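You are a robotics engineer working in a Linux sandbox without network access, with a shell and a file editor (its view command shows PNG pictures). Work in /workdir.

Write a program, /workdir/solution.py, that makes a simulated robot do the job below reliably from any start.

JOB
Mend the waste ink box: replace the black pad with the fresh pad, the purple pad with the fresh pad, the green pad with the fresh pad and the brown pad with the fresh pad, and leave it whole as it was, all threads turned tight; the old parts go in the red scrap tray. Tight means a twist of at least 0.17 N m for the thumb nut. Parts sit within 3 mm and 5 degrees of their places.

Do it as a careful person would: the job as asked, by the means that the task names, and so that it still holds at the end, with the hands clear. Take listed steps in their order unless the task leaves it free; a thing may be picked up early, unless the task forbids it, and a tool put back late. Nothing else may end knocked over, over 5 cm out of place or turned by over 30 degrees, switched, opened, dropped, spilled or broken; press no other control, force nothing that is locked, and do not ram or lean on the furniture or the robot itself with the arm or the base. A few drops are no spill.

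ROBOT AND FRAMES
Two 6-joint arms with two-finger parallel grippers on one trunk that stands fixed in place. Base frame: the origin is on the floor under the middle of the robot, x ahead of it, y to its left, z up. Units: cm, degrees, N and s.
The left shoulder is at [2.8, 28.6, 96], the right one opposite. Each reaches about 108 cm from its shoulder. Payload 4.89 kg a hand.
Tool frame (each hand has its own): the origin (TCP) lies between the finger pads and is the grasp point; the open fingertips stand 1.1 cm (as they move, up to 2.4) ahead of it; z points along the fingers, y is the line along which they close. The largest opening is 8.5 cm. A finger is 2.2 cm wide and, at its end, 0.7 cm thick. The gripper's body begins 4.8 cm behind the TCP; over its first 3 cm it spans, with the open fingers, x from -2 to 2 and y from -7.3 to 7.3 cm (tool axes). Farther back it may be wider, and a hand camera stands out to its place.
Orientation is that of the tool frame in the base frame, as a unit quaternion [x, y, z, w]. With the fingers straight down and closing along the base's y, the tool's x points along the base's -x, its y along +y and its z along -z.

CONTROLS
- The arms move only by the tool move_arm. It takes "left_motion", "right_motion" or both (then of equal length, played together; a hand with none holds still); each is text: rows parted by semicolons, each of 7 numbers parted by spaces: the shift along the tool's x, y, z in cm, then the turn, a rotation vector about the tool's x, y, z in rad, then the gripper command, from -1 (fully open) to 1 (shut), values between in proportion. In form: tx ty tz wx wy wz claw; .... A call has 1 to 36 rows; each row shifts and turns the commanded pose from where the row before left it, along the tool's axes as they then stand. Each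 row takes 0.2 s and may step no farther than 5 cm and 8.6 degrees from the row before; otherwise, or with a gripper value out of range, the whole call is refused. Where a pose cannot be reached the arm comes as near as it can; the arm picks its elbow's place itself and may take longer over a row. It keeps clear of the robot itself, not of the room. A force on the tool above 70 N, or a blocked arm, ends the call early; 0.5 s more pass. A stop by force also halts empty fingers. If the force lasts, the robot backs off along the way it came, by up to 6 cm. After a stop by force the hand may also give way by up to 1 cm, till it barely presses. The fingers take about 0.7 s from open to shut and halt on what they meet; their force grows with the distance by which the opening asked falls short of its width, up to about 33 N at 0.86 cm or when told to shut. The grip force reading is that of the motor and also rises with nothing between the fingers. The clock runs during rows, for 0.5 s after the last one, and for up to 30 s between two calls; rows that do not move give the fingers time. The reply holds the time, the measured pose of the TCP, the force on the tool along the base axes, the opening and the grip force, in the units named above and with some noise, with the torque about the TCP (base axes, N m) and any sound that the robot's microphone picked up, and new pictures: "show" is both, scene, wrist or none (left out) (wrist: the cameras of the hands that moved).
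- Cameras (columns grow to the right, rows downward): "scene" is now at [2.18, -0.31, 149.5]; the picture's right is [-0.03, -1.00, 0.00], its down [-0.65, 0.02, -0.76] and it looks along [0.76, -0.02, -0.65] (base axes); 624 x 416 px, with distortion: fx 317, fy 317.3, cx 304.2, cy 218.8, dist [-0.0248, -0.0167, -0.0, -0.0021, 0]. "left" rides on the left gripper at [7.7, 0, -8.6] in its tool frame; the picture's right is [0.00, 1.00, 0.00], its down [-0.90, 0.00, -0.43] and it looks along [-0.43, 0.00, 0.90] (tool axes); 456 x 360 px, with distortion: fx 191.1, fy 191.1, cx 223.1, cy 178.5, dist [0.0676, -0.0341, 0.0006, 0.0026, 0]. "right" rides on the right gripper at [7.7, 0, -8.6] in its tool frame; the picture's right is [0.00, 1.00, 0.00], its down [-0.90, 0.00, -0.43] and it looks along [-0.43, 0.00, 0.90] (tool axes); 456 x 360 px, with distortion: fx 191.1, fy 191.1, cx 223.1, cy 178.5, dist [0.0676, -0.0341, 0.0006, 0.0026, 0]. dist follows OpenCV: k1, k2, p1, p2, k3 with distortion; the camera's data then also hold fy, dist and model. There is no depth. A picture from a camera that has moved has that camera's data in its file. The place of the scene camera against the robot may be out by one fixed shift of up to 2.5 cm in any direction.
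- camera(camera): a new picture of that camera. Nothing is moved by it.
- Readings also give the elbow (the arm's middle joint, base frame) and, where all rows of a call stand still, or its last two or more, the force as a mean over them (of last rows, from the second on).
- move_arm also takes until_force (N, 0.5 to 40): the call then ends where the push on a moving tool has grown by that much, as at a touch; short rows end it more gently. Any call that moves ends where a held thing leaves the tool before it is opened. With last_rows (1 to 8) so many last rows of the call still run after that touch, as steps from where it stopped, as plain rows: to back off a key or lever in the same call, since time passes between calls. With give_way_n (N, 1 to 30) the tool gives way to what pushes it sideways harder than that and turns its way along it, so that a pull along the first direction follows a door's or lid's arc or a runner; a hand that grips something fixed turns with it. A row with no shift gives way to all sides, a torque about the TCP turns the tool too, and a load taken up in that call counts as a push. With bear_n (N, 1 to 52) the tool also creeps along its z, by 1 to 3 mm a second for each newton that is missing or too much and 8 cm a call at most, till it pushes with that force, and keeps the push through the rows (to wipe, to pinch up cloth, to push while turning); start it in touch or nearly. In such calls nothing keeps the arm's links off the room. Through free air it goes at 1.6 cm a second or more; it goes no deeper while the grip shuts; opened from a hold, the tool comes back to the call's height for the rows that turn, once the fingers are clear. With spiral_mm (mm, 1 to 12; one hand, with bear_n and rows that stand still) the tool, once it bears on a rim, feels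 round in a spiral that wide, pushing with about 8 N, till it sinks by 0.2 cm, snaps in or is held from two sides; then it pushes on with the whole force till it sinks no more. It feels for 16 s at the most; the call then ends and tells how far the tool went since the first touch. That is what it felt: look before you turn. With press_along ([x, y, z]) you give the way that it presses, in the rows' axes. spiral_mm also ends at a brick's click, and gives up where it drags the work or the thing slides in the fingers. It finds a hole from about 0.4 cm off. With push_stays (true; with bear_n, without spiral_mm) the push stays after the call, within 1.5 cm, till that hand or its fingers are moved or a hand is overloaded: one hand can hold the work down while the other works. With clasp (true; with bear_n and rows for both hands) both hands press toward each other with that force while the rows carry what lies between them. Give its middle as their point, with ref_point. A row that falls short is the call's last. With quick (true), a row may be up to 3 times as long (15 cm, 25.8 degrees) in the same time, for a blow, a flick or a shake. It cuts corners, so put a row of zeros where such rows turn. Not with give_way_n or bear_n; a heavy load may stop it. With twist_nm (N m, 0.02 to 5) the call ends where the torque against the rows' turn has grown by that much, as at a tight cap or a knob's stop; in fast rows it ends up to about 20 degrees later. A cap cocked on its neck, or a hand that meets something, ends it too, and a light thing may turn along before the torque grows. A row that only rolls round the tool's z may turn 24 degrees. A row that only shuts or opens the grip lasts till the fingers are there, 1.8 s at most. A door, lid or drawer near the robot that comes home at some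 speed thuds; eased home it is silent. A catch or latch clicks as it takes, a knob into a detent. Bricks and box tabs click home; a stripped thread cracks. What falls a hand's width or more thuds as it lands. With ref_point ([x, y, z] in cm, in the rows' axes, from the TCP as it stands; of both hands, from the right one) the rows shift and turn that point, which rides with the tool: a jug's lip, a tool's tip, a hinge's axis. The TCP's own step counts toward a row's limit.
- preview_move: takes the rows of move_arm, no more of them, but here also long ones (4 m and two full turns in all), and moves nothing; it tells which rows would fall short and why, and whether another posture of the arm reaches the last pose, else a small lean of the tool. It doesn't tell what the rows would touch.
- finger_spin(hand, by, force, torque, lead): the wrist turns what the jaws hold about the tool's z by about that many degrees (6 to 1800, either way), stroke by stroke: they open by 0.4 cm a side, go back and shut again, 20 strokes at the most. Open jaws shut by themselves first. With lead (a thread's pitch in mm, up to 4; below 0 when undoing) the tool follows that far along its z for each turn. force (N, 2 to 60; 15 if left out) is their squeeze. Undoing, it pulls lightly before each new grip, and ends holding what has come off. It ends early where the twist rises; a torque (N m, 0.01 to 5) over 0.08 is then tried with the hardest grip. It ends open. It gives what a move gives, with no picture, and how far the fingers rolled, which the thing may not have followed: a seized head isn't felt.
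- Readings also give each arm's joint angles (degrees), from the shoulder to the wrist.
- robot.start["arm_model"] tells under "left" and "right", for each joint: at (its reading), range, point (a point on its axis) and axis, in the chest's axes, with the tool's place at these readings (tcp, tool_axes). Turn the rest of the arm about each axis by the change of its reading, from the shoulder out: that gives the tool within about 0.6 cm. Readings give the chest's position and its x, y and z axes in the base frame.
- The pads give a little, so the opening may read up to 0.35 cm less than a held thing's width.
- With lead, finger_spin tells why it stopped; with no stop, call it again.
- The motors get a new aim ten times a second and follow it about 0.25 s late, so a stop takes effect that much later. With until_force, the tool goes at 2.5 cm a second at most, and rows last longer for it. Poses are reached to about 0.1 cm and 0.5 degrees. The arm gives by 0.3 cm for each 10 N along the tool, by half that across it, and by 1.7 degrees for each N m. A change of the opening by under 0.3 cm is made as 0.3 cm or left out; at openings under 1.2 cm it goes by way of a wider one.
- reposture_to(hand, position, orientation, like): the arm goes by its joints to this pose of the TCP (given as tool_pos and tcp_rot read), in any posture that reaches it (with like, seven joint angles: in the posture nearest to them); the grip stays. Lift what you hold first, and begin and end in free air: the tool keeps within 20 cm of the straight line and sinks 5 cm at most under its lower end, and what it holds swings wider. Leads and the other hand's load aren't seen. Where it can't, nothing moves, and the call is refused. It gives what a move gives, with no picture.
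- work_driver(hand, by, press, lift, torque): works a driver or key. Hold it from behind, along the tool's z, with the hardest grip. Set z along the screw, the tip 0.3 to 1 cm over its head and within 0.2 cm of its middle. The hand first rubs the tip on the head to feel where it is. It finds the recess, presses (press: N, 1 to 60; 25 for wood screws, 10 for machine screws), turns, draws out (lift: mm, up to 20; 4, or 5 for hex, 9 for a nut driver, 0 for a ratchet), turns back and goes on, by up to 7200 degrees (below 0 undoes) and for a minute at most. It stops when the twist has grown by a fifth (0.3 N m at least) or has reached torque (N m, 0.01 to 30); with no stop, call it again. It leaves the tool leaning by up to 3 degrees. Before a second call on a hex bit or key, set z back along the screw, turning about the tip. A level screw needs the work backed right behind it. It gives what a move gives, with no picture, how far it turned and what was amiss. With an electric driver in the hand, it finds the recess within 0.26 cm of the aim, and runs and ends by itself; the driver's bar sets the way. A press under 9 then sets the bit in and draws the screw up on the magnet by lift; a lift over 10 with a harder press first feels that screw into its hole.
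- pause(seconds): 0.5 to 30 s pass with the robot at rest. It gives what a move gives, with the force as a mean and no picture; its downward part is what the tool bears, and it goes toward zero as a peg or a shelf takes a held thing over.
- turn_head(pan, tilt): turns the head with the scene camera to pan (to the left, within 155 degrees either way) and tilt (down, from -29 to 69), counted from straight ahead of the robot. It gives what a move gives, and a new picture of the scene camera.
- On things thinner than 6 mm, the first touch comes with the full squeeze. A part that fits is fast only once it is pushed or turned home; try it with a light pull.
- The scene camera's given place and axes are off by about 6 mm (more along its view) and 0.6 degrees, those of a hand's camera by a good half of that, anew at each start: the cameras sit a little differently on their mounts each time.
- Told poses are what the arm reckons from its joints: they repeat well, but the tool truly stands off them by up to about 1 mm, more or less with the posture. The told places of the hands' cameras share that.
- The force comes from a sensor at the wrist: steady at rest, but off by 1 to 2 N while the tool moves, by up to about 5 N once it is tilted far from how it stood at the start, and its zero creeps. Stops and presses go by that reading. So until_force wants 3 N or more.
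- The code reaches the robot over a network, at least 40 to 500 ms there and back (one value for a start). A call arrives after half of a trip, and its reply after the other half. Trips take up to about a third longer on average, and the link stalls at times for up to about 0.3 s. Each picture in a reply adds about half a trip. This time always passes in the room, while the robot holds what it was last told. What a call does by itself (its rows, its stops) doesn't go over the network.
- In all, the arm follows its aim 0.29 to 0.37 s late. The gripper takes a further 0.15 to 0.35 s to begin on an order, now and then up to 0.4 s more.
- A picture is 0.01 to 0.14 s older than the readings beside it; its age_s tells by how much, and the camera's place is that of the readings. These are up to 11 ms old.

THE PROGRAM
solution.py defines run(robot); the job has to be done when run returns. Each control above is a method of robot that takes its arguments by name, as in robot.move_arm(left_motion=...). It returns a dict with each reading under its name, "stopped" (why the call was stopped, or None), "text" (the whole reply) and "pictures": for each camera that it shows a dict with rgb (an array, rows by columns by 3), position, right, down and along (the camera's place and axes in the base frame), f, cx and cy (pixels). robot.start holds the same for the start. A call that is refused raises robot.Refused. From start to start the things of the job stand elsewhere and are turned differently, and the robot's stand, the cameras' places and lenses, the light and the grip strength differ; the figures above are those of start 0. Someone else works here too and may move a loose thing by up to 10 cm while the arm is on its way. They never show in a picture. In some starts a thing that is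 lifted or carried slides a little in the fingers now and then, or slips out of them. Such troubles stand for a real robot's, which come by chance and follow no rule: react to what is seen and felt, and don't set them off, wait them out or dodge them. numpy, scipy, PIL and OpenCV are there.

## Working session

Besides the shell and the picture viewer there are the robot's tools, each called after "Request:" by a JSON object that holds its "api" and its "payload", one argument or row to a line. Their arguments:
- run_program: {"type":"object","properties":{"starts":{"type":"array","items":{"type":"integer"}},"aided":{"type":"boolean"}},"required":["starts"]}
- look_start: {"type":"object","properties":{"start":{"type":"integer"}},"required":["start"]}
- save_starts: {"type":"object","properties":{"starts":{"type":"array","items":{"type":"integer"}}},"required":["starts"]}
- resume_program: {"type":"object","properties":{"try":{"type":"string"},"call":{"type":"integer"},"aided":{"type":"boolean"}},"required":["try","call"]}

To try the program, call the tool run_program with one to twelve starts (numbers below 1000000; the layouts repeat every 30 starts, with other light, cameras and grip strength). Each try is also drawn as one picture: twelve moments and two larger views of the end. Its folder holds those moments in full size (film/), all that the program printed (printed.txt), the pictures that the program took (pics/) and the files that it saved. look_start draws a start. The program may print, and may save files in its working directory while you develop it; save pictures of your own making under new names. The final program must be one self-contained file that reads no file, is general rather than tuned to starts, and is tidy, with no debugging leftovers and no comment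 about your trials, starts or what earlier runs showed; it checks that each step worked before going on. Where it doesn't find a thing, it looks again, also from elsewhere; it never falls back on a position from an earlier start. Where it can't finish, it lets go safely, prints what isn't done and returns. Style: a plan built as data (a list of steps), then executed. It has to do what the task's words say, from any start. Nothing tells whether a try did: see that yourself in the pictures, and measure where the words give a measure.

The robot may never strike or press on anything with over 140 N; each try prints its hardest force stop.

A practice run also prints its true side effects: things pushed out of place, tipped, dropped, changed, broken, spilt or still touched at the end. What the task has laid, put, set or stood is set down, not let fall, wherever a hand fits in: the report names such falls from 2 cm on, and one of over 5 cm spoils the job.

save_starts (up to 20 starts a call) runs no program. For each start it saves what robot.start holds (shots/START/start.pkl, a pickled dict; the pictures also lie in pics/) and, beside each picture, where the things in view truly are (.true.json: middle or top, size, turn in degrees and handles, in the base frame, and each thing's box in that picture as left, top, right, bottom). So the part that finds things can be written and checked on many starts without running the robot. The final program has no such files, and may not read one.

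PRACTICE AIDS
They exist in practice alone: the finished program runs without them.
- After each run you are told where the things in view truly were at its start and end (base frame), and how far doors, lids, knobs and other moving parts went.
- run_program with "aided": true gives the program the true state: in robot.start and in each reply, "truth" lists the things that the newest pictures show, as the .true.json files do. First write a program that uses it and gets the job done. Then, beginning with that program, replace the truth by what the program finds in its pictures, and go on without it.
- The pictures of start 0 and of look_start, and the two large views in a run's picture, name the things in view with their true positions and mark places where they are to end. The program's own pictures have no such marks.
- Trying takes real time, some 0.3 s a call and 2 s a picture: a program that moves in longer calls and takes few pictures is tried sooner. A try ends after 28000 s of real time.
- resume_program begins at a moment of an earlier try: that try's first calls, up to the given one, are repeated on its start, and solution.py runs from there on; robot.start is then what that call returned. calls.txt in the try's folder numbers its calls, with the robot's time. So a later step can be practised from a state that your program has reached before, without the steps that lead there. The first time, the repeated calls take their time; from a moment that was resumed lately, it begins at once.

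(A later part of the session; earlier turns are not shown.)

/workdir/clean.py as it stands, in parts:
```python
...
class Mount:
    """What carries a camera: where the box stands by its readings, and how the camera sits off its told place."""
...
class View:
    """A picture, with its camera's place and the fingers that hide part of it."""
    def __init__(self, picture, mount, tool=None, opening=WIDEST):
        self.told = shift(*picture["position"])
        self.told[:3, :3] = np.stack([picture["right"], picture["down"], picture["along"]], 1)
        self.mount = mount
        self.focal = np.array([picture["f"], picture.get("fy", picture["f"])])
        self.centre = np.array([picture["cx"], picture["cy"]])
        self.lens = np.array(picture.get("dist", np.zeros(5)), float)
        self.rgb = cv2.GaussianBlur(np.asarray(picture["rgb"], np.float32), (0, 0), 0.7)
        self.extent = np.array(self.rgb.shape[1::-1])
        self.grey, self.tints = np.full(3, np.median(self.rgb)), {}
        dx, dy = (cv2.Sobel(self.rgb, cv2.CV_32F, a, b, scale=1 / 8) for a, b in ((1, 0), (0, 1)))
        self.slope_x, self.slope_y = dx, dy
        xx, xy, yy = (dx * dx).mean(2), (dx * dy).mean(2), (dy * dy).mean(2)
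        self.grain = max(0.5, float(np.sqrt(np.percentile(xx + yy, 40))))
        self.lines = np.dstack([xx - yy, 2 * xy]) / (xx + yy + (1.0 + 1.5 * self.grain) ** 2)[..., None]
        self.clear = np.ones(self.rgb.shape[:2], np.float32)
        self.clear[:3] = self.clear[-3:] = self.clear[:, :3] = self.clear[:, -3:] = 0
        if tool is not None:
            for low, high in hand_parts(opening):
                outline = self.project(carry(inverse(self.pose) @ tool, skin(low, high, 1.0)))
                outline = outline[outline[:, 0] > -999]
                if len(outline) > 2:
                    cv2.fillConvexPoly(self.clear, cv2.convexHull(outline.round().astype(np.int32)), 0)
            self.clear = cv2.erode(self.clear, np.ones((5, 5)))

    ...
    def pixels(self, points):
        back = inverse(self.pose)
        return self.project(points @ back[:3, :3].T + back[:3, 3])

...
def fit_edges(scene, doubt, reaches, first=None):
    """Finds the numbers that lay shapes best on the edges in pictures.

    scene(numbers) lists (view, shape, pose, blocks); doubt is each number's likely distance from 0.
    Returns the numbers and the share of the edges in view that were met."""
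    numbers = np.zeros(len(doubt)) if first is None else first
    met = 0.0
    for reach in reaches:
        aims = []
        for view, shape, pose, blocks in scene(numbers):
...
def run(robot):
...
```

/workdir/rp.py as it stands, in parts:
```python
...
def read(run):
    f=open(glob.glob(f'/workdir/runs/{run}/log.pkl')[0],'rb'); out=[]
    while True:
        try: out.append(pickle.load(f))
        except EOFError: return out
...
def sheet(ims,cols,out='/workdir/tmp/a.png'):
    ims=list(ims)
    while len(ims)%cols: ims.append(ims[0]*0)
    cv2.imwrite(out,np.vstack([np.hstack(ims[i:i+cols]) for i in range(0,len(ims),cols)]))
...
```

Request:
{"api": "run_program", "payload": {
  "starts": [22,46,49,50,51,52,53,54,55,56],
  "aided": true
}}

```text
start 22: the program ran to its end; ended at 1143 s after 437 calls; force stops 0; side effects: none; picture: runs/021_start22/film.png
truly, at the start (base frame, cm): fresh pad middle [83.1, 14.1, 76.5], turned -76.0 degrees; fresh pad middle [71.2, 9.5, 76.5], turned 6.0 degrees; fresh pad middle [73.3, 28.2, 76.5], turned -109.0 degrees; fresh pad middle [75.5, 21.9, 76.5], turned 155.0 degrees; box cover middle [81.7, 2.0, 78.2], turned -90.0 degrees; thumb nut middle [81.7, 2.0, 80.0], turned -90.0 degrees; red scrap tray top [78.2, -19.0, 75.0], turned -90.0 degrees; scrap tray middle [78.2, -19.0, 76.0], turned -90.0 degrees; spray bottle trigger middle [95.5, 68.6, 96.5], turned to -0.0 degrees (shut 0.0, open 20.0); waste ink box middle [81.7, 2.0, 77.6], turned -90.0 degrees; grey job board middle [78.2, 2.0, 74.7], turned -90.0 degrees; spray bottle middle [95.5, 65.0, 87.5], turned -90.0 degrees; waste ink box leaflet middle [96.5, 2.8, 87.2], turned -90.0 degrees; control panel middle [112.8,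 35.5, 86.1], turned to 57.0 degrees (shut 0.0, open 72.0)
truly, at the end (base frame, cm): box cover middle [81.8, 1.9, 78.2], turned -90.0 degrees; thumb nut middle [81.7, 2.0, 80.0], turned -6.0 degrees; black pad middle [75.6, -15.0, 76.9], turned -91.0 degrees; purple pad middle [74.7, -18.4, 76.9], turned -90.0 degrees; green pad middle [82.5, -17.2, 77.5], turned -155.0 degrees; brown pad middle [74.7, -21.8, 76.9], turned -90.0 degrees; red scrap tray top [78.2, -19.0, 75.0], turned -90.0 degrees
truly, parts that move: spray bottle trigger turns from 0 (shut) to 20 (open) degrees: -0 at the start, -0 to -0 on the way, -0 at the end; control panel turns from 0 (shut) to 72 (open) degrees: 57 at the start, 57 to 57 on the way, 57 at the end; output tray slides from 0 (shut) to 160 (open) mm: 160 at the start, 160 to 160 on the way, 160 at the end
find@5/10 measure@18/40 measure@27/63 find@31/102 While trying to take the thumb nut off: the thumb nut slipped out of the fingers
take@125/342 take@139/385 tell@141/390 fit@167/454 [drop white [1, 12, 4] @186] While trying to fit a fresh pad in place of the purple one: the fresh pad slipped out of the fingers
[drop white [-6, 12, 7] @197] While trying to fit a fresh pad in place of the purple one: the fresh pad slipped out of the fingers
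fit@214/577 [drop green [-1, -15, 8] @224] While trying to put the green pad in the scrap tray: the green pad slipped out of the fingers
fit@244/656 [drop white [-7, -5, 7] @264] While trying to fit a fresh pad in place of the brown one: the fresh pad slipped out of the fingers
fit@283/765 put@297/798 While trying to screw the thumb nut on tight: the thumb nut slipped out of the fingers
screw@434/1134 see@436/1139 take@437/1143 The box is mended.

start 46: the program ran to its end; ended at 1155 s after 476 calls; force stops 0; side effects: none; picture: runs/021_start46/film.png
truly, at the start (base frame, cm): fresh pad middle [75.9, -2.1, 76.5], turned 90.0 degrees; fresh pad middle [91.6, 2.4, 76.5], turned -16.0 degrees; fresh pad middle [87.5, 13.7, 76.5], turned -74.0 degrees; fresh pad middle [75.8, 9.2, 76.5], turned -82.0 degrees; box cover middle [86.7, -13.0, 78.2], turned -90.0 degrees; thumb nut middle [86.7, -13.0, 80.0], turned -90.0 degrees; red scrap tray top [83.2, -34.0, 75.0], turned -90.0 degrees; scrap tray middle [83.2, -34.0, 76.0], turned -90.0 degrees; grey job board middle [83.2, -13.0, 74.7], turned -90.0 degrees
truly, at the end (base frame, cm): fresh pad middle [86.8, -7.8, 76.9], turned 90.0 degrees; fresh pad middle [86.8, -15.3, 76.9], turned 90.0 degrees; fresh pad middle [86.8, -18.3, 76.9], turned -90.0 degrees; fresh pad middle [86.8, -10.7, 76.9], turned -90.0 degrees; box cover middle [86.7, -13.0, 78.2], turned -90.0 degrees; thumb nut middle [87.0, -14.2, 80.6], turned 71.0 degrees; black pad middle [76.8, -32.7, 76.9], turned -180.0 degrees; purple pad middle [80.4, -32.6, 76.9], turned -180.0 degrees; green pad middle [83.9, -32.6, 76.9], turned 180.0 degrees; brown pad middle [87.5, -32.6, 76.9], turned -180.0 degrees
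truly, parts that move: control panel turns from 0 (shut) to 72 (open) degrees: 57 at the start, 57 to 57 on the way, 57 at the end; output tray slides from 0 (shut) to 160 (open) mm: 160 at the start, 160 to 160 on the way, 160 at the end; start key slides from 0 (shut) to 1 (open) mm: -0 at the start, -0 to -0 on the way, -0 at the end; ink key slides from 0 (shut) to 1 (open) mm: -0 at the start, -0 to -0 on the way, -0 at the end; test key slides from 0 (shut) to 1 (open) mm: -0 at the start, -0 to -0 on the way, -0 at the end; plus key slides from 0 (shut) to 1 (open) mm: -0 at the start, -0 to -0 on the way, -0 at the end; stop key slides from 0 (shut) to 1 (open) mm: -0 at the start, -0 to -0 on the way, -0 at the end; feed key slides from 0 (shut) to 1 (open) mm: -0 at the start, -0 to -0 on the way, -0 at the end
find@5/8 measure@18/34 measure@27/56 find@32/99 [flipped @129] take@129/313 take@143/348 tell@145/353 fit@172/412 fit@199/472 fit@225/528 fit@267/622 put@288/677 [drop yellow [0, -1, 8] @295] While trying to screw the thumb nut on tight: the thumb nut slipped out of the fingers
While trying to screw the thumb nut on tight: the thumb nut slipped out of the fingers
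While trying to screw the thumb nut on tight: the thumb nut is nowhere to be seen
While trying to screw the thumb nut on tight: the thumb nut is nowhere to be seen
While trying to screw the thumb nut on tight: the thumb nut is nowhere to be seen
While trying to screw the thumb nut on tight: the thumb nut is nowhere to be seen
FAILED screw the thumb nut on tight@475/1150 Not done: screw the thumb nut on tight; see that the old pads lie in the tray.

start 49: the program ran to its end; ended at 1009 s after 319 calls; force stops 0; side effects: none; picture: runs/021_start49/film.png
truly, at the start (base frame, cm): fresh pad middle [68.7, 28.5, 76.5], turned 39.0 degrees; fresh pad middle [85.7, 19.0, 76.5], turned -116.0 degrees; fresh pad middle [76.3, 29.9, 76.5], turned 136.0 degrees; fresh pad middle [73.5, 7.7, 76.5], turned 13.0 degrees; box cover middle [81.7, 2.0, 78.2], turned -90.0 degrees; thumb nut middle [81.7, 2.0, 80.0], turned -90.0 degrees; red scrap tray top [78.2, -19.0, 75.0], turned -90.0 degrees; scrap tray middle [78.2, -19.0, 76.0], turned -90.0 degrees; grey job board middle [78.2, 2.0, 74.7], turned -90.0 degrees; spray bottle middle [95.5, 65.0, 87.5], turned -90.0 degrees; waste ink box middle [81.7, 2.0, 77.6], turned -90.0 degrees
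truly, at the end (base frame, cm): fresh pad middle [81.7, -0.2, 76.9], turned -89.0 degrees; fresh pad middle [81.7, -3.3, 76.9], turned 90.0 degrees; box cover middle [79.5, 4.9, 78.9], turned -90.0 degrees; thumb nut middle [69.1, -2.5, 75.3], turned -96.0 degrees; black pad middle [75.5, -14.8, 76.9], turned -90.0 degrees; purple pad middle [74.8, -18.3, 76.9], turned -90.0 degrees; green pad middle [80.9, -16.2, 76.9], turned -90.0 degrees; brown pad middle [74.8, -21.9, 76.9], turned -90.0 degrees; red scrap tray top [78.2, -19.0, 75.0], turned -90.0 degrees
truly, parts that move: control panel turns from 0 (shut) to 72 (open) degrees: 57 at the start, 57 to 57 on the way, 57 at the end; output tray slides from 0 (shut) to 160 (open) mm: 160 at the start, 160 to 160 on the way, 160 at the end; start key slides from 0 (shut) to 1 (open) mm: -0 at the start, -0 to -0 on the way, -0 at the end; stop key slides from 0 (shut) to 1 (open) mm: -0 at the start, -0 to -0 on the way, -0 at the end; feed key slides from 0 (shut) to 1 (open) mm: -0 at the start, -0 to -0 on the way, -0 at the end; ink key slides from 0 (shut) to 1 (open) mm: -0 at the start, -0 to -0 on the way, -0 at the end; menu key slides from 0 (shut) to 1 (open) mm: -0 at the start, -0 to -0 on the way, -0 at the end; clean key slides from 0 (shut) to 1 (open) mm: -0 at the start, -0 to -0 on the way, -0 at the end
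find@5/11 measure@18/40 measure@27/63 find@33/122 [drop yellow [-3, -4, 8] @86] While trying to take the thumb nut off: the thumb nut slipped out of the fingers
take@90/264 take@104/304 tell@106/308 fit@132/372 fit@159/432 [drop green [0, -6, 8] @166] While trying to put the green pad in the scrap tray: the green pad slipped out of the fingers
fit@198/525 fit@224/590 [drop blue [-1, 2, 8] @232] While trying to put the cover on: the cover slipped out of the fingers
While trying to put the cover on: the cover is nowhere to be seen
While trying to put the cover on: the cover is nowhere to be seen
While trying to put the cover on: the cover is nowhere to be seen
While trying to put the cover on: the cover is nowhere to be seen
While trying to put the cover on: the cover is nowhere to be seen
FAILED put the cover on@318/1004 Not done: put the cover on; screw the thumb nut on tight; see that the old pads lie in the tray.

start 50: the program ran to its end; ended at 825 s after 338 calls; force stops 0; side effects: none; picture: runs/021_start50/film.png
truly, at the start (base frame, cm): fresh pad middle [82.2, 22.8, 76.5], turned 45.0 degrees; fresh pad middle [71.7, 23.6, 76.5], turned -60.0 degrees; fresh pad middle [71.7, 0.1, 76.5], turned -68.0 degrees; fresh pad middle [71.8, 9.4, 76.5], turned 6.0 degrees; box cover middle [81.7, 2.0, 78.2], turned -90.0 degrees; thumb nut middle [81.7, 2.0, 80.0], turned -90.0 degrees; red scrap tray top [78.2, -19.0, 75.0], turned -90.0 degrees; scrap tray middle [78.2, -19.0, 76.0], turned -90.0 degrees; grey job board middle [78.2, 2.0, 74.7], turned -90.0 degrees; waste ink box middle [81.7, 2.0, 77.6], turned -90.0 degrees; waste ink box leaflet middle [96.5, 2.8, 87.2], turned -90.0 degrees
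truly, at the end (base frame, cm): box cover middle [81.6, 2.0, 78.2], turned -91.0 degrees; thumb nut middle [81.7, 2.0, 80.0], turned -102.0 degrees; black pad middle [75.5, -14.9, 76.9], turned -90.0 degrees; purple pad middle [74.7, -18.4, 76.9], turned -90.0 degrees; green pad middle [80.4, -17.7, 76.9], turned 0.0 degrees; brown pad middle [84.0, -17.8, 76.9], turned 180.0 degrees; red scrap tray top [78.2, -19.0, 75.0], turned -90.0 degrees
truly, parts that move: stop key slides from 0 (shut) to 1 (open) mm: -0 at the start, -0 to -0 on the way, -0 at the end; control panel turns from 0 (shut) to 72 (open) degrees: 57 at the start, 57 to 57 on the way, 57 at the end; output tray slides from 0 (shut) to 160 (open) mm: 160 at the start, 160 to 160 on the way, 160 at the end
find@5/8 measure@18/34 measure@27/56 find@31/93 [drop yellow [-4, -5, 8] @84] While trying to take the thumb nut off: the thumb nut slipped out of the fingers
take@88/214 [drop blue [0, 0, 9] @96] While trying to take the cover off: the cover slipped out of the fingers
take@118/325 tell@120/329 fit@146/384 fit@173/444 fit@200/519 fit@228/585 put@243/633 screw@335/816 see@337/819 take@338/825 The box is mended.

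start 51: the program ran to its end; ended at 696 s after 323 calls; force stops 0; side effects: none; picture: runs/021_start51/film.png
truly, at the start (base frame, cm): fresh pad middle [75.3, 17.0, 76.5], turned -69.0 degrees; fresh pad middle [72.1, 10.5, 76.5], turned -154.0 degrees; fresh pad middle [64.2, 15.2, 76.5], turned 31.0 degrees; fresh pad middle [65.4, -2.3, 76.5], turned -128.0 degrees; box cover middle [76.7, -8.0, 78.2], turned -90.0 degrees; thumb nut middle [76.7, -8.0, 80.0], turned -90.0 degrees; red scrap tray top [73.2, -29.0, 75.0], turned -90.0 degrees; scrap tray middle [73.2, -29.0, 76.0], turned -90.0 degrees; grey job board middle [73.2, -8.0, 74.7], turned -90.0 degrees; waste ink box middle [76.7, -8.0, 77.6], turned -90.0 degrees
truly, at the end (base frame, cm): fresh pad middle [76.7, -10.2, 76.9], turned -90.0 degrees; box cover middle [76.6, -7.9, 78.2], turned -90.0 degrees; thumb nut middle [76.7, -8.0, 80.0], turned -158.0 degrees; black pad middle [66.9, -27.6, 76.9], turned -180.0 degrees; purple pad middle [71.0, -26.3, 76.9], turned 180.0 degrees; green pad middle [74.6, -27.6, 76.9], turned -180.0 degrees; brown pad middle [78.1, -27.6, 76.9], turned -180.0 degrees; red scrap tray top [73.2, -29.0, 75.0], turned -90.0 degrees; scrap tray middle [73.2, -29.0, 76.0], turned -90.0 degrees; spray bottle trigger middle [90.5, 58.6, 96.5], turned to -0.0 degrees (shut 0.0, open 20.0)
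truly, parts that move: spray bottle trigger turns from 0 (shut) to 20 (open) degrees: -0 at the start, -0 to -0 on the way, -0 at the end; start key slides from 0 (shut) to 1 (open) mm: -0 at the start, -0 to -0 on the way, -0 at the end; stop key slides from 0 (shut) to 1 (open) mm: -0 at the start, -0 to -0 on the way, -0 at the end; control panel turns from 0 (shut) to 72 (open) degrees: 57 at the start, 57 to 57 on the way, 57 at the end; output tray slides from 0 (shut) to 160 (open) mm: 160 at the start, 160 to 160 on the way, 160 at the end
find@5/8 measure@18/32 measure@27/52 find@31/88 take@90/214 take@104/249 tell@106/254 fit@132/309 fit@161/380 fit@187/429 fit@213/484 put@228/516 screw@320/690 see@322/693 take@323/696 The box is mended.

start 52: the program ran to its end; ended at 933 s after 427 calls; force stops 0; side effects: none; picture: runs/021_start52/film.png
truly, at the start (base frame, cm): fresh pad middle [83.1, 14.1, 76.5], turned -76.0 degrees; fresh pad middle [71.2, 9.5, 76.5], turned 6.0 degrees; fresh pad middle [73.3, 28.2, 76.5], turned -109.0 degrees; fresh pad middle [75.5, 21.9, 76.5], turned 155.0 degrees; box cover middle [81.7, 2.0, 78.2], turned -90.0 degrees; thumb nut middle [81.7, 2.0, 80.0], turned -90.0 degrees; red scrap tray top [78.2, -19.0, 75.0], turned -90.0 degrees; scrap tray middle [78.2, -19.0, 76.0], turned -90.0 degrees; grey job board middle [78.2, 2.0, 74.7], turned -90.0 degrees; waste ink box middle [81.7, 2.0, 77.6], turned -90.0 degrees
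truly, at the end (base frame, cm): box cover middle [81.6, 2.0, 78.2], turned -90.0 degrees; thumb nut middle [81.6, 2.0, 80.0], turned -34.0 degrees; black pad middle [75.3, -14.9, 76.9], turned -90.0 degrees; purple pad middle [74.6, -18.4, 76.9], turned -90.0 degrees; green pad middle [80.3, -17.6, 76.9], turned 0.0 degrees; brown pad middle [73.9, -21.9, 76.9], turned -90.0 degrees; red scrap tray top [78.2, -19.0, 75.0], turned -90.0 degrees
truly, parts that move: control panel turns from 0 (shut) to 72 (open) degrees: 57 at the start, 57 to 57 on the way, 57 at the end; output tray slides from 0 (shut) to 160 (open) mm: 160 at the start, 160 to 160 on the way, 160 at the end; start key slides from 0 (shut) to 1 (open) mm: -0 at the start, -0 to -0 on the way, -0 at the end; stop key slides from 0 (shut) to 1 (open) mm: -0 at the start, -0 to -0 on the way, -0 at the end; feed key slides from 0 (shut) to 1 (open) mm: -0 at the start, -0 to -0 on the way, -0 at the end; scan key slides from 0 (shut) to 1 (open) mm: -0 at the start, -0 to -0 on the way, -0 at the end
find@5/8 measure@18/32 measure@27/53 find@31/90 [drop yellow [-4, -5, 8] @84] While trying to take the thumb nut off: the thumb nut slipped out of the fingers
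take@88/204 take@102/239 tell@104/244 fit@131/311 fit@157/368 fit@183/421 fit@209/472 put@224/502 While trying to screw the thumb nut on tight: the nut doesn't sit right on its stud
[drop yellow [0, 0, 8] @249] While trying to screw the thumb nut on tight: the thumb nut slipped out of the fingers
While trying to screw the thumb nut on tight: the nut doesn't sit right on its stud
[drop yellow [-11, 0, 6] @315] While trying to screw the thumb nut on tight: the thumb nut slipped out of the fingers
[drop yellow [-12, -1, 6] @330] While trying to screw the thumb nut on tight: the thumb nut slipped out of the fingers
screw@424/924 see@426/928 take@427/933 The box is mended.

start 53: the program ran to its end; ended at 653 s after 235 calls; force stops 0; side effects: none; picture: runs/021_start53/film.png
truly, at the start (base frame, cm): fresh pad middle [91.7, 29.2, 76.5], turned -129.0 degrees; fresh pad middle [78.8, 10.3, 76.5], turned -179.0 degrees; fresh pad middle [85.0, 22.7, 76.5], turned -69.0 degrees; fresh pad middle [83.5, 17.0, 76.5], turned 56.0 degrees; box cover middle [86.7, 2.0, 78.2], turned -90.0 degrees; thumb nut middle [86.7, 2.0, 80.0], turned -90.0 degrees; red scrap tray top [83.2, -19.0, 75.0], turned -90.0 degrees; grey job board middle [83.2, 2.0, 74.7], turned -90.0 degrees; waste ink box middle [86.7, 2.0, 77.6], turned -90.0 degrees; scrap tray middle [83.2, -19.0, 76.0], turned -90.0 degrees; waste ink box leaflet middle [101.5, 2.8, 87.2], turned -90.0 degrees
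truly, at the end (base frame, cm): fresh pad middle [86.7, 4.1, 76.9], turned 90.0 degrees; fresh pad middle [78.8, 10.3, 76.5], turned -179.0 degrees; fresh pad middle [86.7, -0.2, 76.9], turned -90.0 degrees; fresh pad middle [86.7, 7.2, 76.9], turned 90.0 degrees; box cover middle [76.1, 16.3, 77.4], turned -102.0 degrees; thumb nut middle [80.2, -6.4, 75.3], turned -118.0 degrees; black pad middle [77.2, -17.7, 76.9], turned 1.0 degrees; purple pad middle [81.3, -17.8, 76.9], turned 1.0 degrees; green pad middle [89.7, -17.7, 76.9], turned -179.0 degrees; brown pad middle [86.2, -17.7, 76.9], turned -180.0 degrees; red scrap tray top [83.2, -19.0, 75.0], turned -90.0 degrees
truly, parts that move: control panel turns from 0 (shut) to 72 (open) degrees: 57 at the start, 57 to 57 on the way, 57 at the end; output tray slides from 0 (shut) to 160 (open) mm: 160 at the start, 160 to 160 on the way, 160 at the end; start key slides from 0 (shut) to 1 (open) mm: -0 at the start, -0 to -0 on the way, -0 at the end; stop key slides from 0 (shut) to 1 (open) mm: -0 at the start, -0 to -0 on the way, -0 at the end; feed key slides from 0 (shut) to 1 (open) mm: -0 at the start, -0 to -0 on the way, -0 at the end; ink key slides from 0 (shut) to 1 (open) mm: -0 at the start, -0 to -0 on the way, -0 at the end; menu key slides from 0 (shut) to 1 (open) mm: -0 at the start, -0 to -0 on the way, -0 at the end; clean key slides from 0 (shut) to 1 (open) mm: -0 at the start, -0 to -0 on the way, -0 at the end
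find@5/10 measure@18/34 measure@27/57 find@33/104 [drop yellow [-7, -8, 8] @86] While trying to take the thumb nut off: the thumb nut slipped out of the fingers
take@90/227 [drop blue [-8, 15, 8] @98] While trying to take the cover off: the cover slipped out of the fingers
take@102/253 tell@104/262 [drop white [-1, 13, 8] @124] While trying to fit a fresh pad in place of the black one: the fresh pad slipped out of the fingers
fit@141/350 fit@167/411 fit@208/511 While trying to fit a fresh pad in place of the brown one: no hand can move the fresh pad
While trying to fit a fresh pad in place of the brown one: no hand can move the fresh pad
While trying to fit a fresh pad in place of the brown one: no hand can move the fresh pad
While trying to fit a fresh pad in place of the brown one: no hand can move the fresh pad
While trying to fit a fresh pad in place of the brown one: no hand can move the fresh pad
While trying to fit a fresh pad in place of the brown one: no hand can move the fresh pad
FAILED fit a fresh pad in place of the brown one@234/642 Not done: fit a fresh pad in place of the brown one; put the cover on; screw the thumb nut on tight; see that the old pads lie in the tray.

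start 54: the program ran to its end; ended at 1014 s after 374 calls; force stops 0; side effects: none; picture: runs/021_start54/film.png
truly, at the start (base frame, cm): fresh pad middle [77.5, 12.2, 76.5], turned 44.0 degrees; fresh pad middle [88.3, 5.7, 76.5], turned -113.0 degrees; fresh pad middle [74.1, 3.0, 76.5], turned -81.0 degrees; fresh pad middle [75.3, 20.7, 76.5], turned -99.0 degrees; box cover middle [86.7, -8.0, 78.2], turned -90.0 degrees; thumb nut middle [86.7, -8.0, 80.0], turned -90.0 degrees; red scrap tray top [83.2, -29.0, 75.0], turned -90.0 degrees; scrap tray middle [83.2, -29.0, 76.0], turned -90.0 degrees
truly, at the end (base frame, cm): fresh pad middle [86.6, -2.8, 76.9], turned 90.0 degrees; fresh pad middle [86.7, -13.3, 76.9], turned -91.0 degrees; fresh pad middle [86.7, -5.8, 76.9], turned -90.0 degrees; fresh pad middle [86.6, -10.3, 76.9], turned -90.0 degrees; box cover middle [86.6, -8.1, 78.2], turned -90.0 degrees; thumb nut middle [86.8, -17.5, 75.6], turned 174.0 degrees; black pad middle [76.9, -27.8, 76.9], turned 179.0 degrees; purple pad middle [80.3, -26.3, 76.9], turned 179.0 degrees; green pad middle [84.0, -27.8, 76.9], turned 179.0 degrees; brown pad middle [87.6, -27.9, 76.9], turned 179.0 degrees; red scrap tray top [83.2, -29.0, 75.0], turned -90.0 degrees
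truly, parts that move: control panel turns from 0 (shut) to 72 (open) degrees: 57 at the start, 57 to 57 on the way, 57 at the end; output tray slides from 0 (shut) to 160 (open) mm: 160 at the start, 160 to 160 on the way, 160 at the end; start key slides from 0 (shut) to 1 (open) mm: -0 at the start, -0 to -0 on the way, -0 at the end; stop key slides from 0 (shut) to 1 (open) mm: -0 at the start, -0 to -0 on the way, -0 at the end; feed key slides from 0 (shut) to 1 (open) mm: -0 at the start, -0 to -0 on the way, -0 at the end; ink key slides from 0 (shut) to 1 (open) mm: -0 at the start, -0 to -0 on the way, -0 at the end; menu key slides from 0 (shut) to 1 (open) mm: -0 at the start, -0 to -0 on the way, -0 at the end; back key slides from 0 (shut) to 1 (open) mm: -0 at the start, -0 to -0 on the way, -0 at the end
find@5/9 measure@18/37 measure@27/61 find@33/112 [drop yellow [0, -4, 8] @86] While trying to take the thumb nut off: the thumb nut slipped out of the fingers
[drop yellow [0, -6, 7] @96] While trying to take the thumb nut off: the thumb nut slipped out of the fingers
[drop yellow [0, -9, 7] @106] While trying to take the thumb nut off: the thumb nut slipped out of the fingers
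take@114/313 take@128/355 tell@130/361 fit@157/427 fit@185/488 fit@218/587 fit@259/701 put@273/739 While trying to screw the thumb nut on tight: the thumb nut is nowhere to be seen
While trying to screw the thumb nut on tight: the thumb nut is nowhere to be seen
While trying to screw the thumb nut on tight: the thumb nut is nowhere to be seen
While trying to screw the thumb nut on tight: the thumb nut is nowhere to be seen
While trying to screw the thumb nut on tight: the thumb nut is nowhere to be seen
While trying to screw the thumb nut on tight: the thumb nut is nowhere to be seen
FAILED screw the thumb nut on tight@373/1009 Not done: screw the thumb nut on tight; see that the old pads lie in the tray.

start 55: the program ran to its end; ended at 590 s after 231 calls; force stops 0; side effects: none; picture: runs/021_start55/film.png
truly, at the start (base frame, cm): fresh pad middle [80.2, 26.0, 76.5], turned 97.0 degrees; fresh pad middle [88.6, 9.5, 76.5], turned -15.0 degrees; fresh pad middle [87.2, 19.0, 76.5], turned 112.0 degrees; fresh pad middle [73.5, 13.7, 76.5], turned -1.0 degrees; box cover middle [86.7, -3.0, 78.2], turned -90.0 degrees; thumb nut middle [86.7, -3.0, 80.0], turned -90.0 degrees; red scrap tray top [83.2, -24.0, 75.0], turned -90.0 degrees; scrap tray middle [83.2, -24.0, 76.0], turned -90.0 degrees
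truly, at the end (base frame, cm): fresh pad middle [86.6, -8.4, 76.9], turned 90.0 degrees; fresh pad middle [86.6, -0.9, 76.9], turned -90.0 degrees; fresh pad middle [86.6, -5.3, 76.9], turned 90.0 degrees; fresh pad middle [86.6, 2.4, 76.9], turned 90.0 degrees; box cover middle [75.1, -1.9, 75.6], turned -92.0 degrees; thumb nut middle [79.6, -11.9, 75.3], turned -166.0 degrees; black pad middle [77.2, -22.7, 76.9], turned -180.0 degrees; purple pad middle [80.7, -22.7, 76.9], turned -180.0 degrees; green pad middle [84.1, -22.7, 76.9], turned 180.0 degrees; brown pad middle [87.7, -22.6, 76.9], turned -180.0 degrees; red scrap tray top [83.2, -24.0, 75.0], turned -90.0 degrees
truly, parts that move: control panel turns from 0 (shut) to 72 (open) degrees: 57 at the start, 57 to 57 on the way, 57 at the end; output tray slides from 0 (shut) to 160 (open) mm: 160 at the start, 160 to 160 on the way, 160 at the end; start key slides from 0 (shut) to 1 (open) mm: -0 at the start, -0 to -0 on the way, -0 at the end; stop key slides from 0 (shut) to 1 (open) mm: -0 at the start, -0 to -0 on the way, -0 at the end; scan key slides from 0 (shut) to 1 (open) mm: -0 at the start, -0 to -0 on the way, -0 at the end; copy key slides from 0 (shut) to 1 (open) mm: -0 at the start, -0 to -0 on the way, -0 at the end
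find@5/8 measure@18/34 measure@27/55 find@33/103 take@92/232 [drop blue [-5, 1, 8] @100] While trying to take the cover off: the cover slipped out of the fingers
take@104/259 tell@106/264 fit@133/321 fit@160/378 fit@189/444 fit@218/509 While trying to put the cover on: no hand can move the cover
While trying to put the cover on: no hand can move the cover
While trying to put the cover on: no hand can move the cover
While trying to put the cover on: no hand can move the cover
While trying to put the cover on: no hand can move the cover
While trying to put the cover on: no hand can move the cover
FAILED put the cover on@230/583 Not done: put the cover on; screw the thumb nut on tight; see that the old pads lie in the tray.

start 56: the program ran to its end; ended at 1204 s after 497 calls; force stops 0; side effects: none; picture: runs/021_start56/film.png
truly, at the start (base frame, cm): fresh pad middle [77.2, 14.8, 76.5], turned -56.0 degrees; fresh pad middle [68.2, -16.4, 76.5], turned -129.0 degrees; fresh pad middle [80.3, 4.2, 76.5], turned 92.0 degrees; fresh pad middle [69.8, -5.3, 76.5], turned 4.0 degrees; box cover middle [76.7, -8.0, 78.2], turned -90.0 degrees; thumb nut middle [76.7, -8.0, 80.0], turned -90.0 degrees; red scrap tray top [73.2, -29.0, 75.0], turned -90.0 degrees; scrap tray middle [73.2, -29.0, 76.0], turned -90.0 degrees; grey job board middle [73.2, -8.0, 74.7], turned -90.0 degrees; waste ink box middle [76.7, -8.0, 77.6], turned -90.0 degrees; spray bottle trigger middle [90.5, 58.6, 96.5], turned to -0.0 degrees (shut 0.0, open 20.0); spray bottle middle [90.5, 55.0, 87.5], turned -90.0 degrees; funnel middle [92.5, -31.5, 76.9], turned -70.0 degrees; waste ink box leaflet middle [91.5, -7.2, 87.2], turned -90.0 degrees
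truly, at the end (base frame, cm): fresh pad middle [76.7, -10.2, 76.9], turned -90.0 degrees; fresh pad middle [76.7, -5.8, 76.9], turned -89.0 degrees; fresh pad middle [76.8, -13.3, 76.9], turned -90.0 degrees; fresh pad middle [76.7, -2.7, 76.9], turned 90.0 degrees; box cover middle [76.7, -7.9, 78.2], turned -90.0 degrees; thumb nut middle [76.7, -8.0, 80.0], turned 137.0 degrees; black pad middle [67.1, -27.7, 76.9], turned 180.0 degrees; purple pad middle [74.1, -25.0, 76.9], turned -91.0 degrees; green pad middle [78.9, -27.8, 76.9], turned 180.0 degrees; brown pad middle [70.5, -32.6, 76.9], turned 90.0 degrees; red scrap tray top [73.2, -29.0, 75.0], turned -90.0 degrees; scrap tray middle [73.2, -29.0, 76.0], turned -90.0 degrees; spray bottle trigger middle [90.5, 58.6, 96.5], turned to -0.0 degrees (shut 0.0, open 20.0)
truly, parts that move: spray bottle trigger turns from 0 (shut) to 20 (open) degrees: -0 at the start, -0 to -0 on the way, -0 at the end; start key slides from 0 (shut) to 1 (open) mm: -0 at the start, -0 to -0 on the way, -0 at the end; control panel turns from 0 (shut) to 72 (open) degrees: 57 at the start, 57 to 57 on the way, 57 at the end; output tray slides from 0 (shut) to 160 (open) mm: 160 at the start, 160 to 160 on the way, 160 at the end; stop key slides from 0 (shut) to 1 (open) mm: -0 at the start, -0 to -0 on the way, -0 at the end; feed key slides from 0 (shut) to 1 (open) mm: -0 at the start, -0 to -0 on the way, -0 at the end
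find@5/8 measure@18/34 measure@27/56 find@31/93 [flipped @159] take@159/398 [drop blue [-5, 8, 9] @167] While trying to take the cover off: the cover slipped out of the fingers
take@171/428 tell@173/438 While trying to fit a fresh pad in place of the black one: the fresh pad slipped out of the fingers
fit@224/556 fit@250/610 [drop white [-4, -2, 7] @270] While trying to fit a fresh pad in place of the green one: the fresh pad slipped out of the fingers
fit@288/704 fit@328/802 [drop blue [-6, 10, 9] @336] While trying to put the cover on: the cover slipped out of the fingers
put@359/897 While trying to screw the thumb nut on tight: the nut doesn't sit right on its stud
[drop yellow [-6, 1, 9] @384] While trying to screw the thumb nut on tight: the thumb nut slipped out of the fingers
[drop yellow [-11, 0, 6] @407] While trying to screw the thumb nut on tight: the thumb nut slipped out of the fingers
screw@494/1197 see@496/1201 take@497/1204 The box is mended.
```

```bash
cd /workdir; export OMP_NUM_THREADS=1 OPENBLAS_NUM_THREADS=1; python3 - <<'E'
import rp,numpy as np,cv2
from clean import *
ims=[]
for run,name,lo in(('021_start46','thumb nut',288),('021_start49','box cover',232),('021_start53','box cover',98),('021_start54','thumb nut',105),('021_start55','box cover',100)):
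    log=rp.read(run); last=None; print(run); best=[]
    for i in range(lo,len(log)):
        x=[(t['centre'],t['tilt']) for t in log[i][2].get('truth',[]) if t['name']==name]
        if x and x!=last and (log[i][2].get('pictures') or i<lo+8): print(' ',i,*x[0],end=';'); last=x
    print()
    P=np.array(last[0][0])
    for i in range(len(log)-1,lo,-1):
        for p in log[i][2].get('pictures',{}).values():
            x=[t['centre'] for t in log[i][2].get('truth',[]) if t['name']==name]
            if not x or np.linalg.norm(x[0]-P)>0.3: continue
            v=View(p,Mount()); q=v.pixels(P[None])[0]; d=np.linalg.norm(P-p['position'])
            if 70<q[0]<386 and 60<q[1]<230: best.append((d,i,p,q))
    best.sort(key=lambda b:b[0])
    for d,i,p,q in (best[0],best[len(best)//3],best[2*len(best)//3]):
        r=int(191*(9 if 'cover' in name else 4)/d); im=cv2.getRectSubPix(np.asarray(p['rgb'])[:,:,::-1].copy(),(2*r,2*r),tuple(map(float,q)))
        im=cv2.resize((255*(im/255)**.7).astype(np.uint8),(300,300),interpolation=cv2.INTER_CUBIC); cv2.putText(im,'%s %d'%(run[-2:],i),(3,16),0,.6,(0,255,255),1); ims.append(im)
ims=[ims[3*c+r] for r in range(3) for c in range(5)]
rp.sheet(ims,5)
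E
```

```text
021_start46
  288 [86.8, -24.3, 75.3] 180;  294 [86.8, -24.2, 80.0] 180;  295 [86.8, -13.9, 82.7] 180;  299 [86.8, -14.3, 80.6] 138;  319 [87.0, -14.3, 80.6] 137;  417 [87.0, -14.2, 80.6] 137;
021_start49
  232 [80.8, 4.5, 83.1] 0;  233 [79.5, 4.9, 78.9] 36;
021_start53
  98 [78.6, 16.9, 83.0] 1;  99 [76.1, 16.3, 77.4] 44;
021_start54
  105 [86.6, -14.5, 80.0] 0;  106 [86.8, -17.0, 81.1] 0;  107 [86.8, -17.5, 75.6] 43;
021_start55
  100 [81.8, -2.1, 83.1] 0;  101 [75.1, -1.9, 75.6] 180;
```

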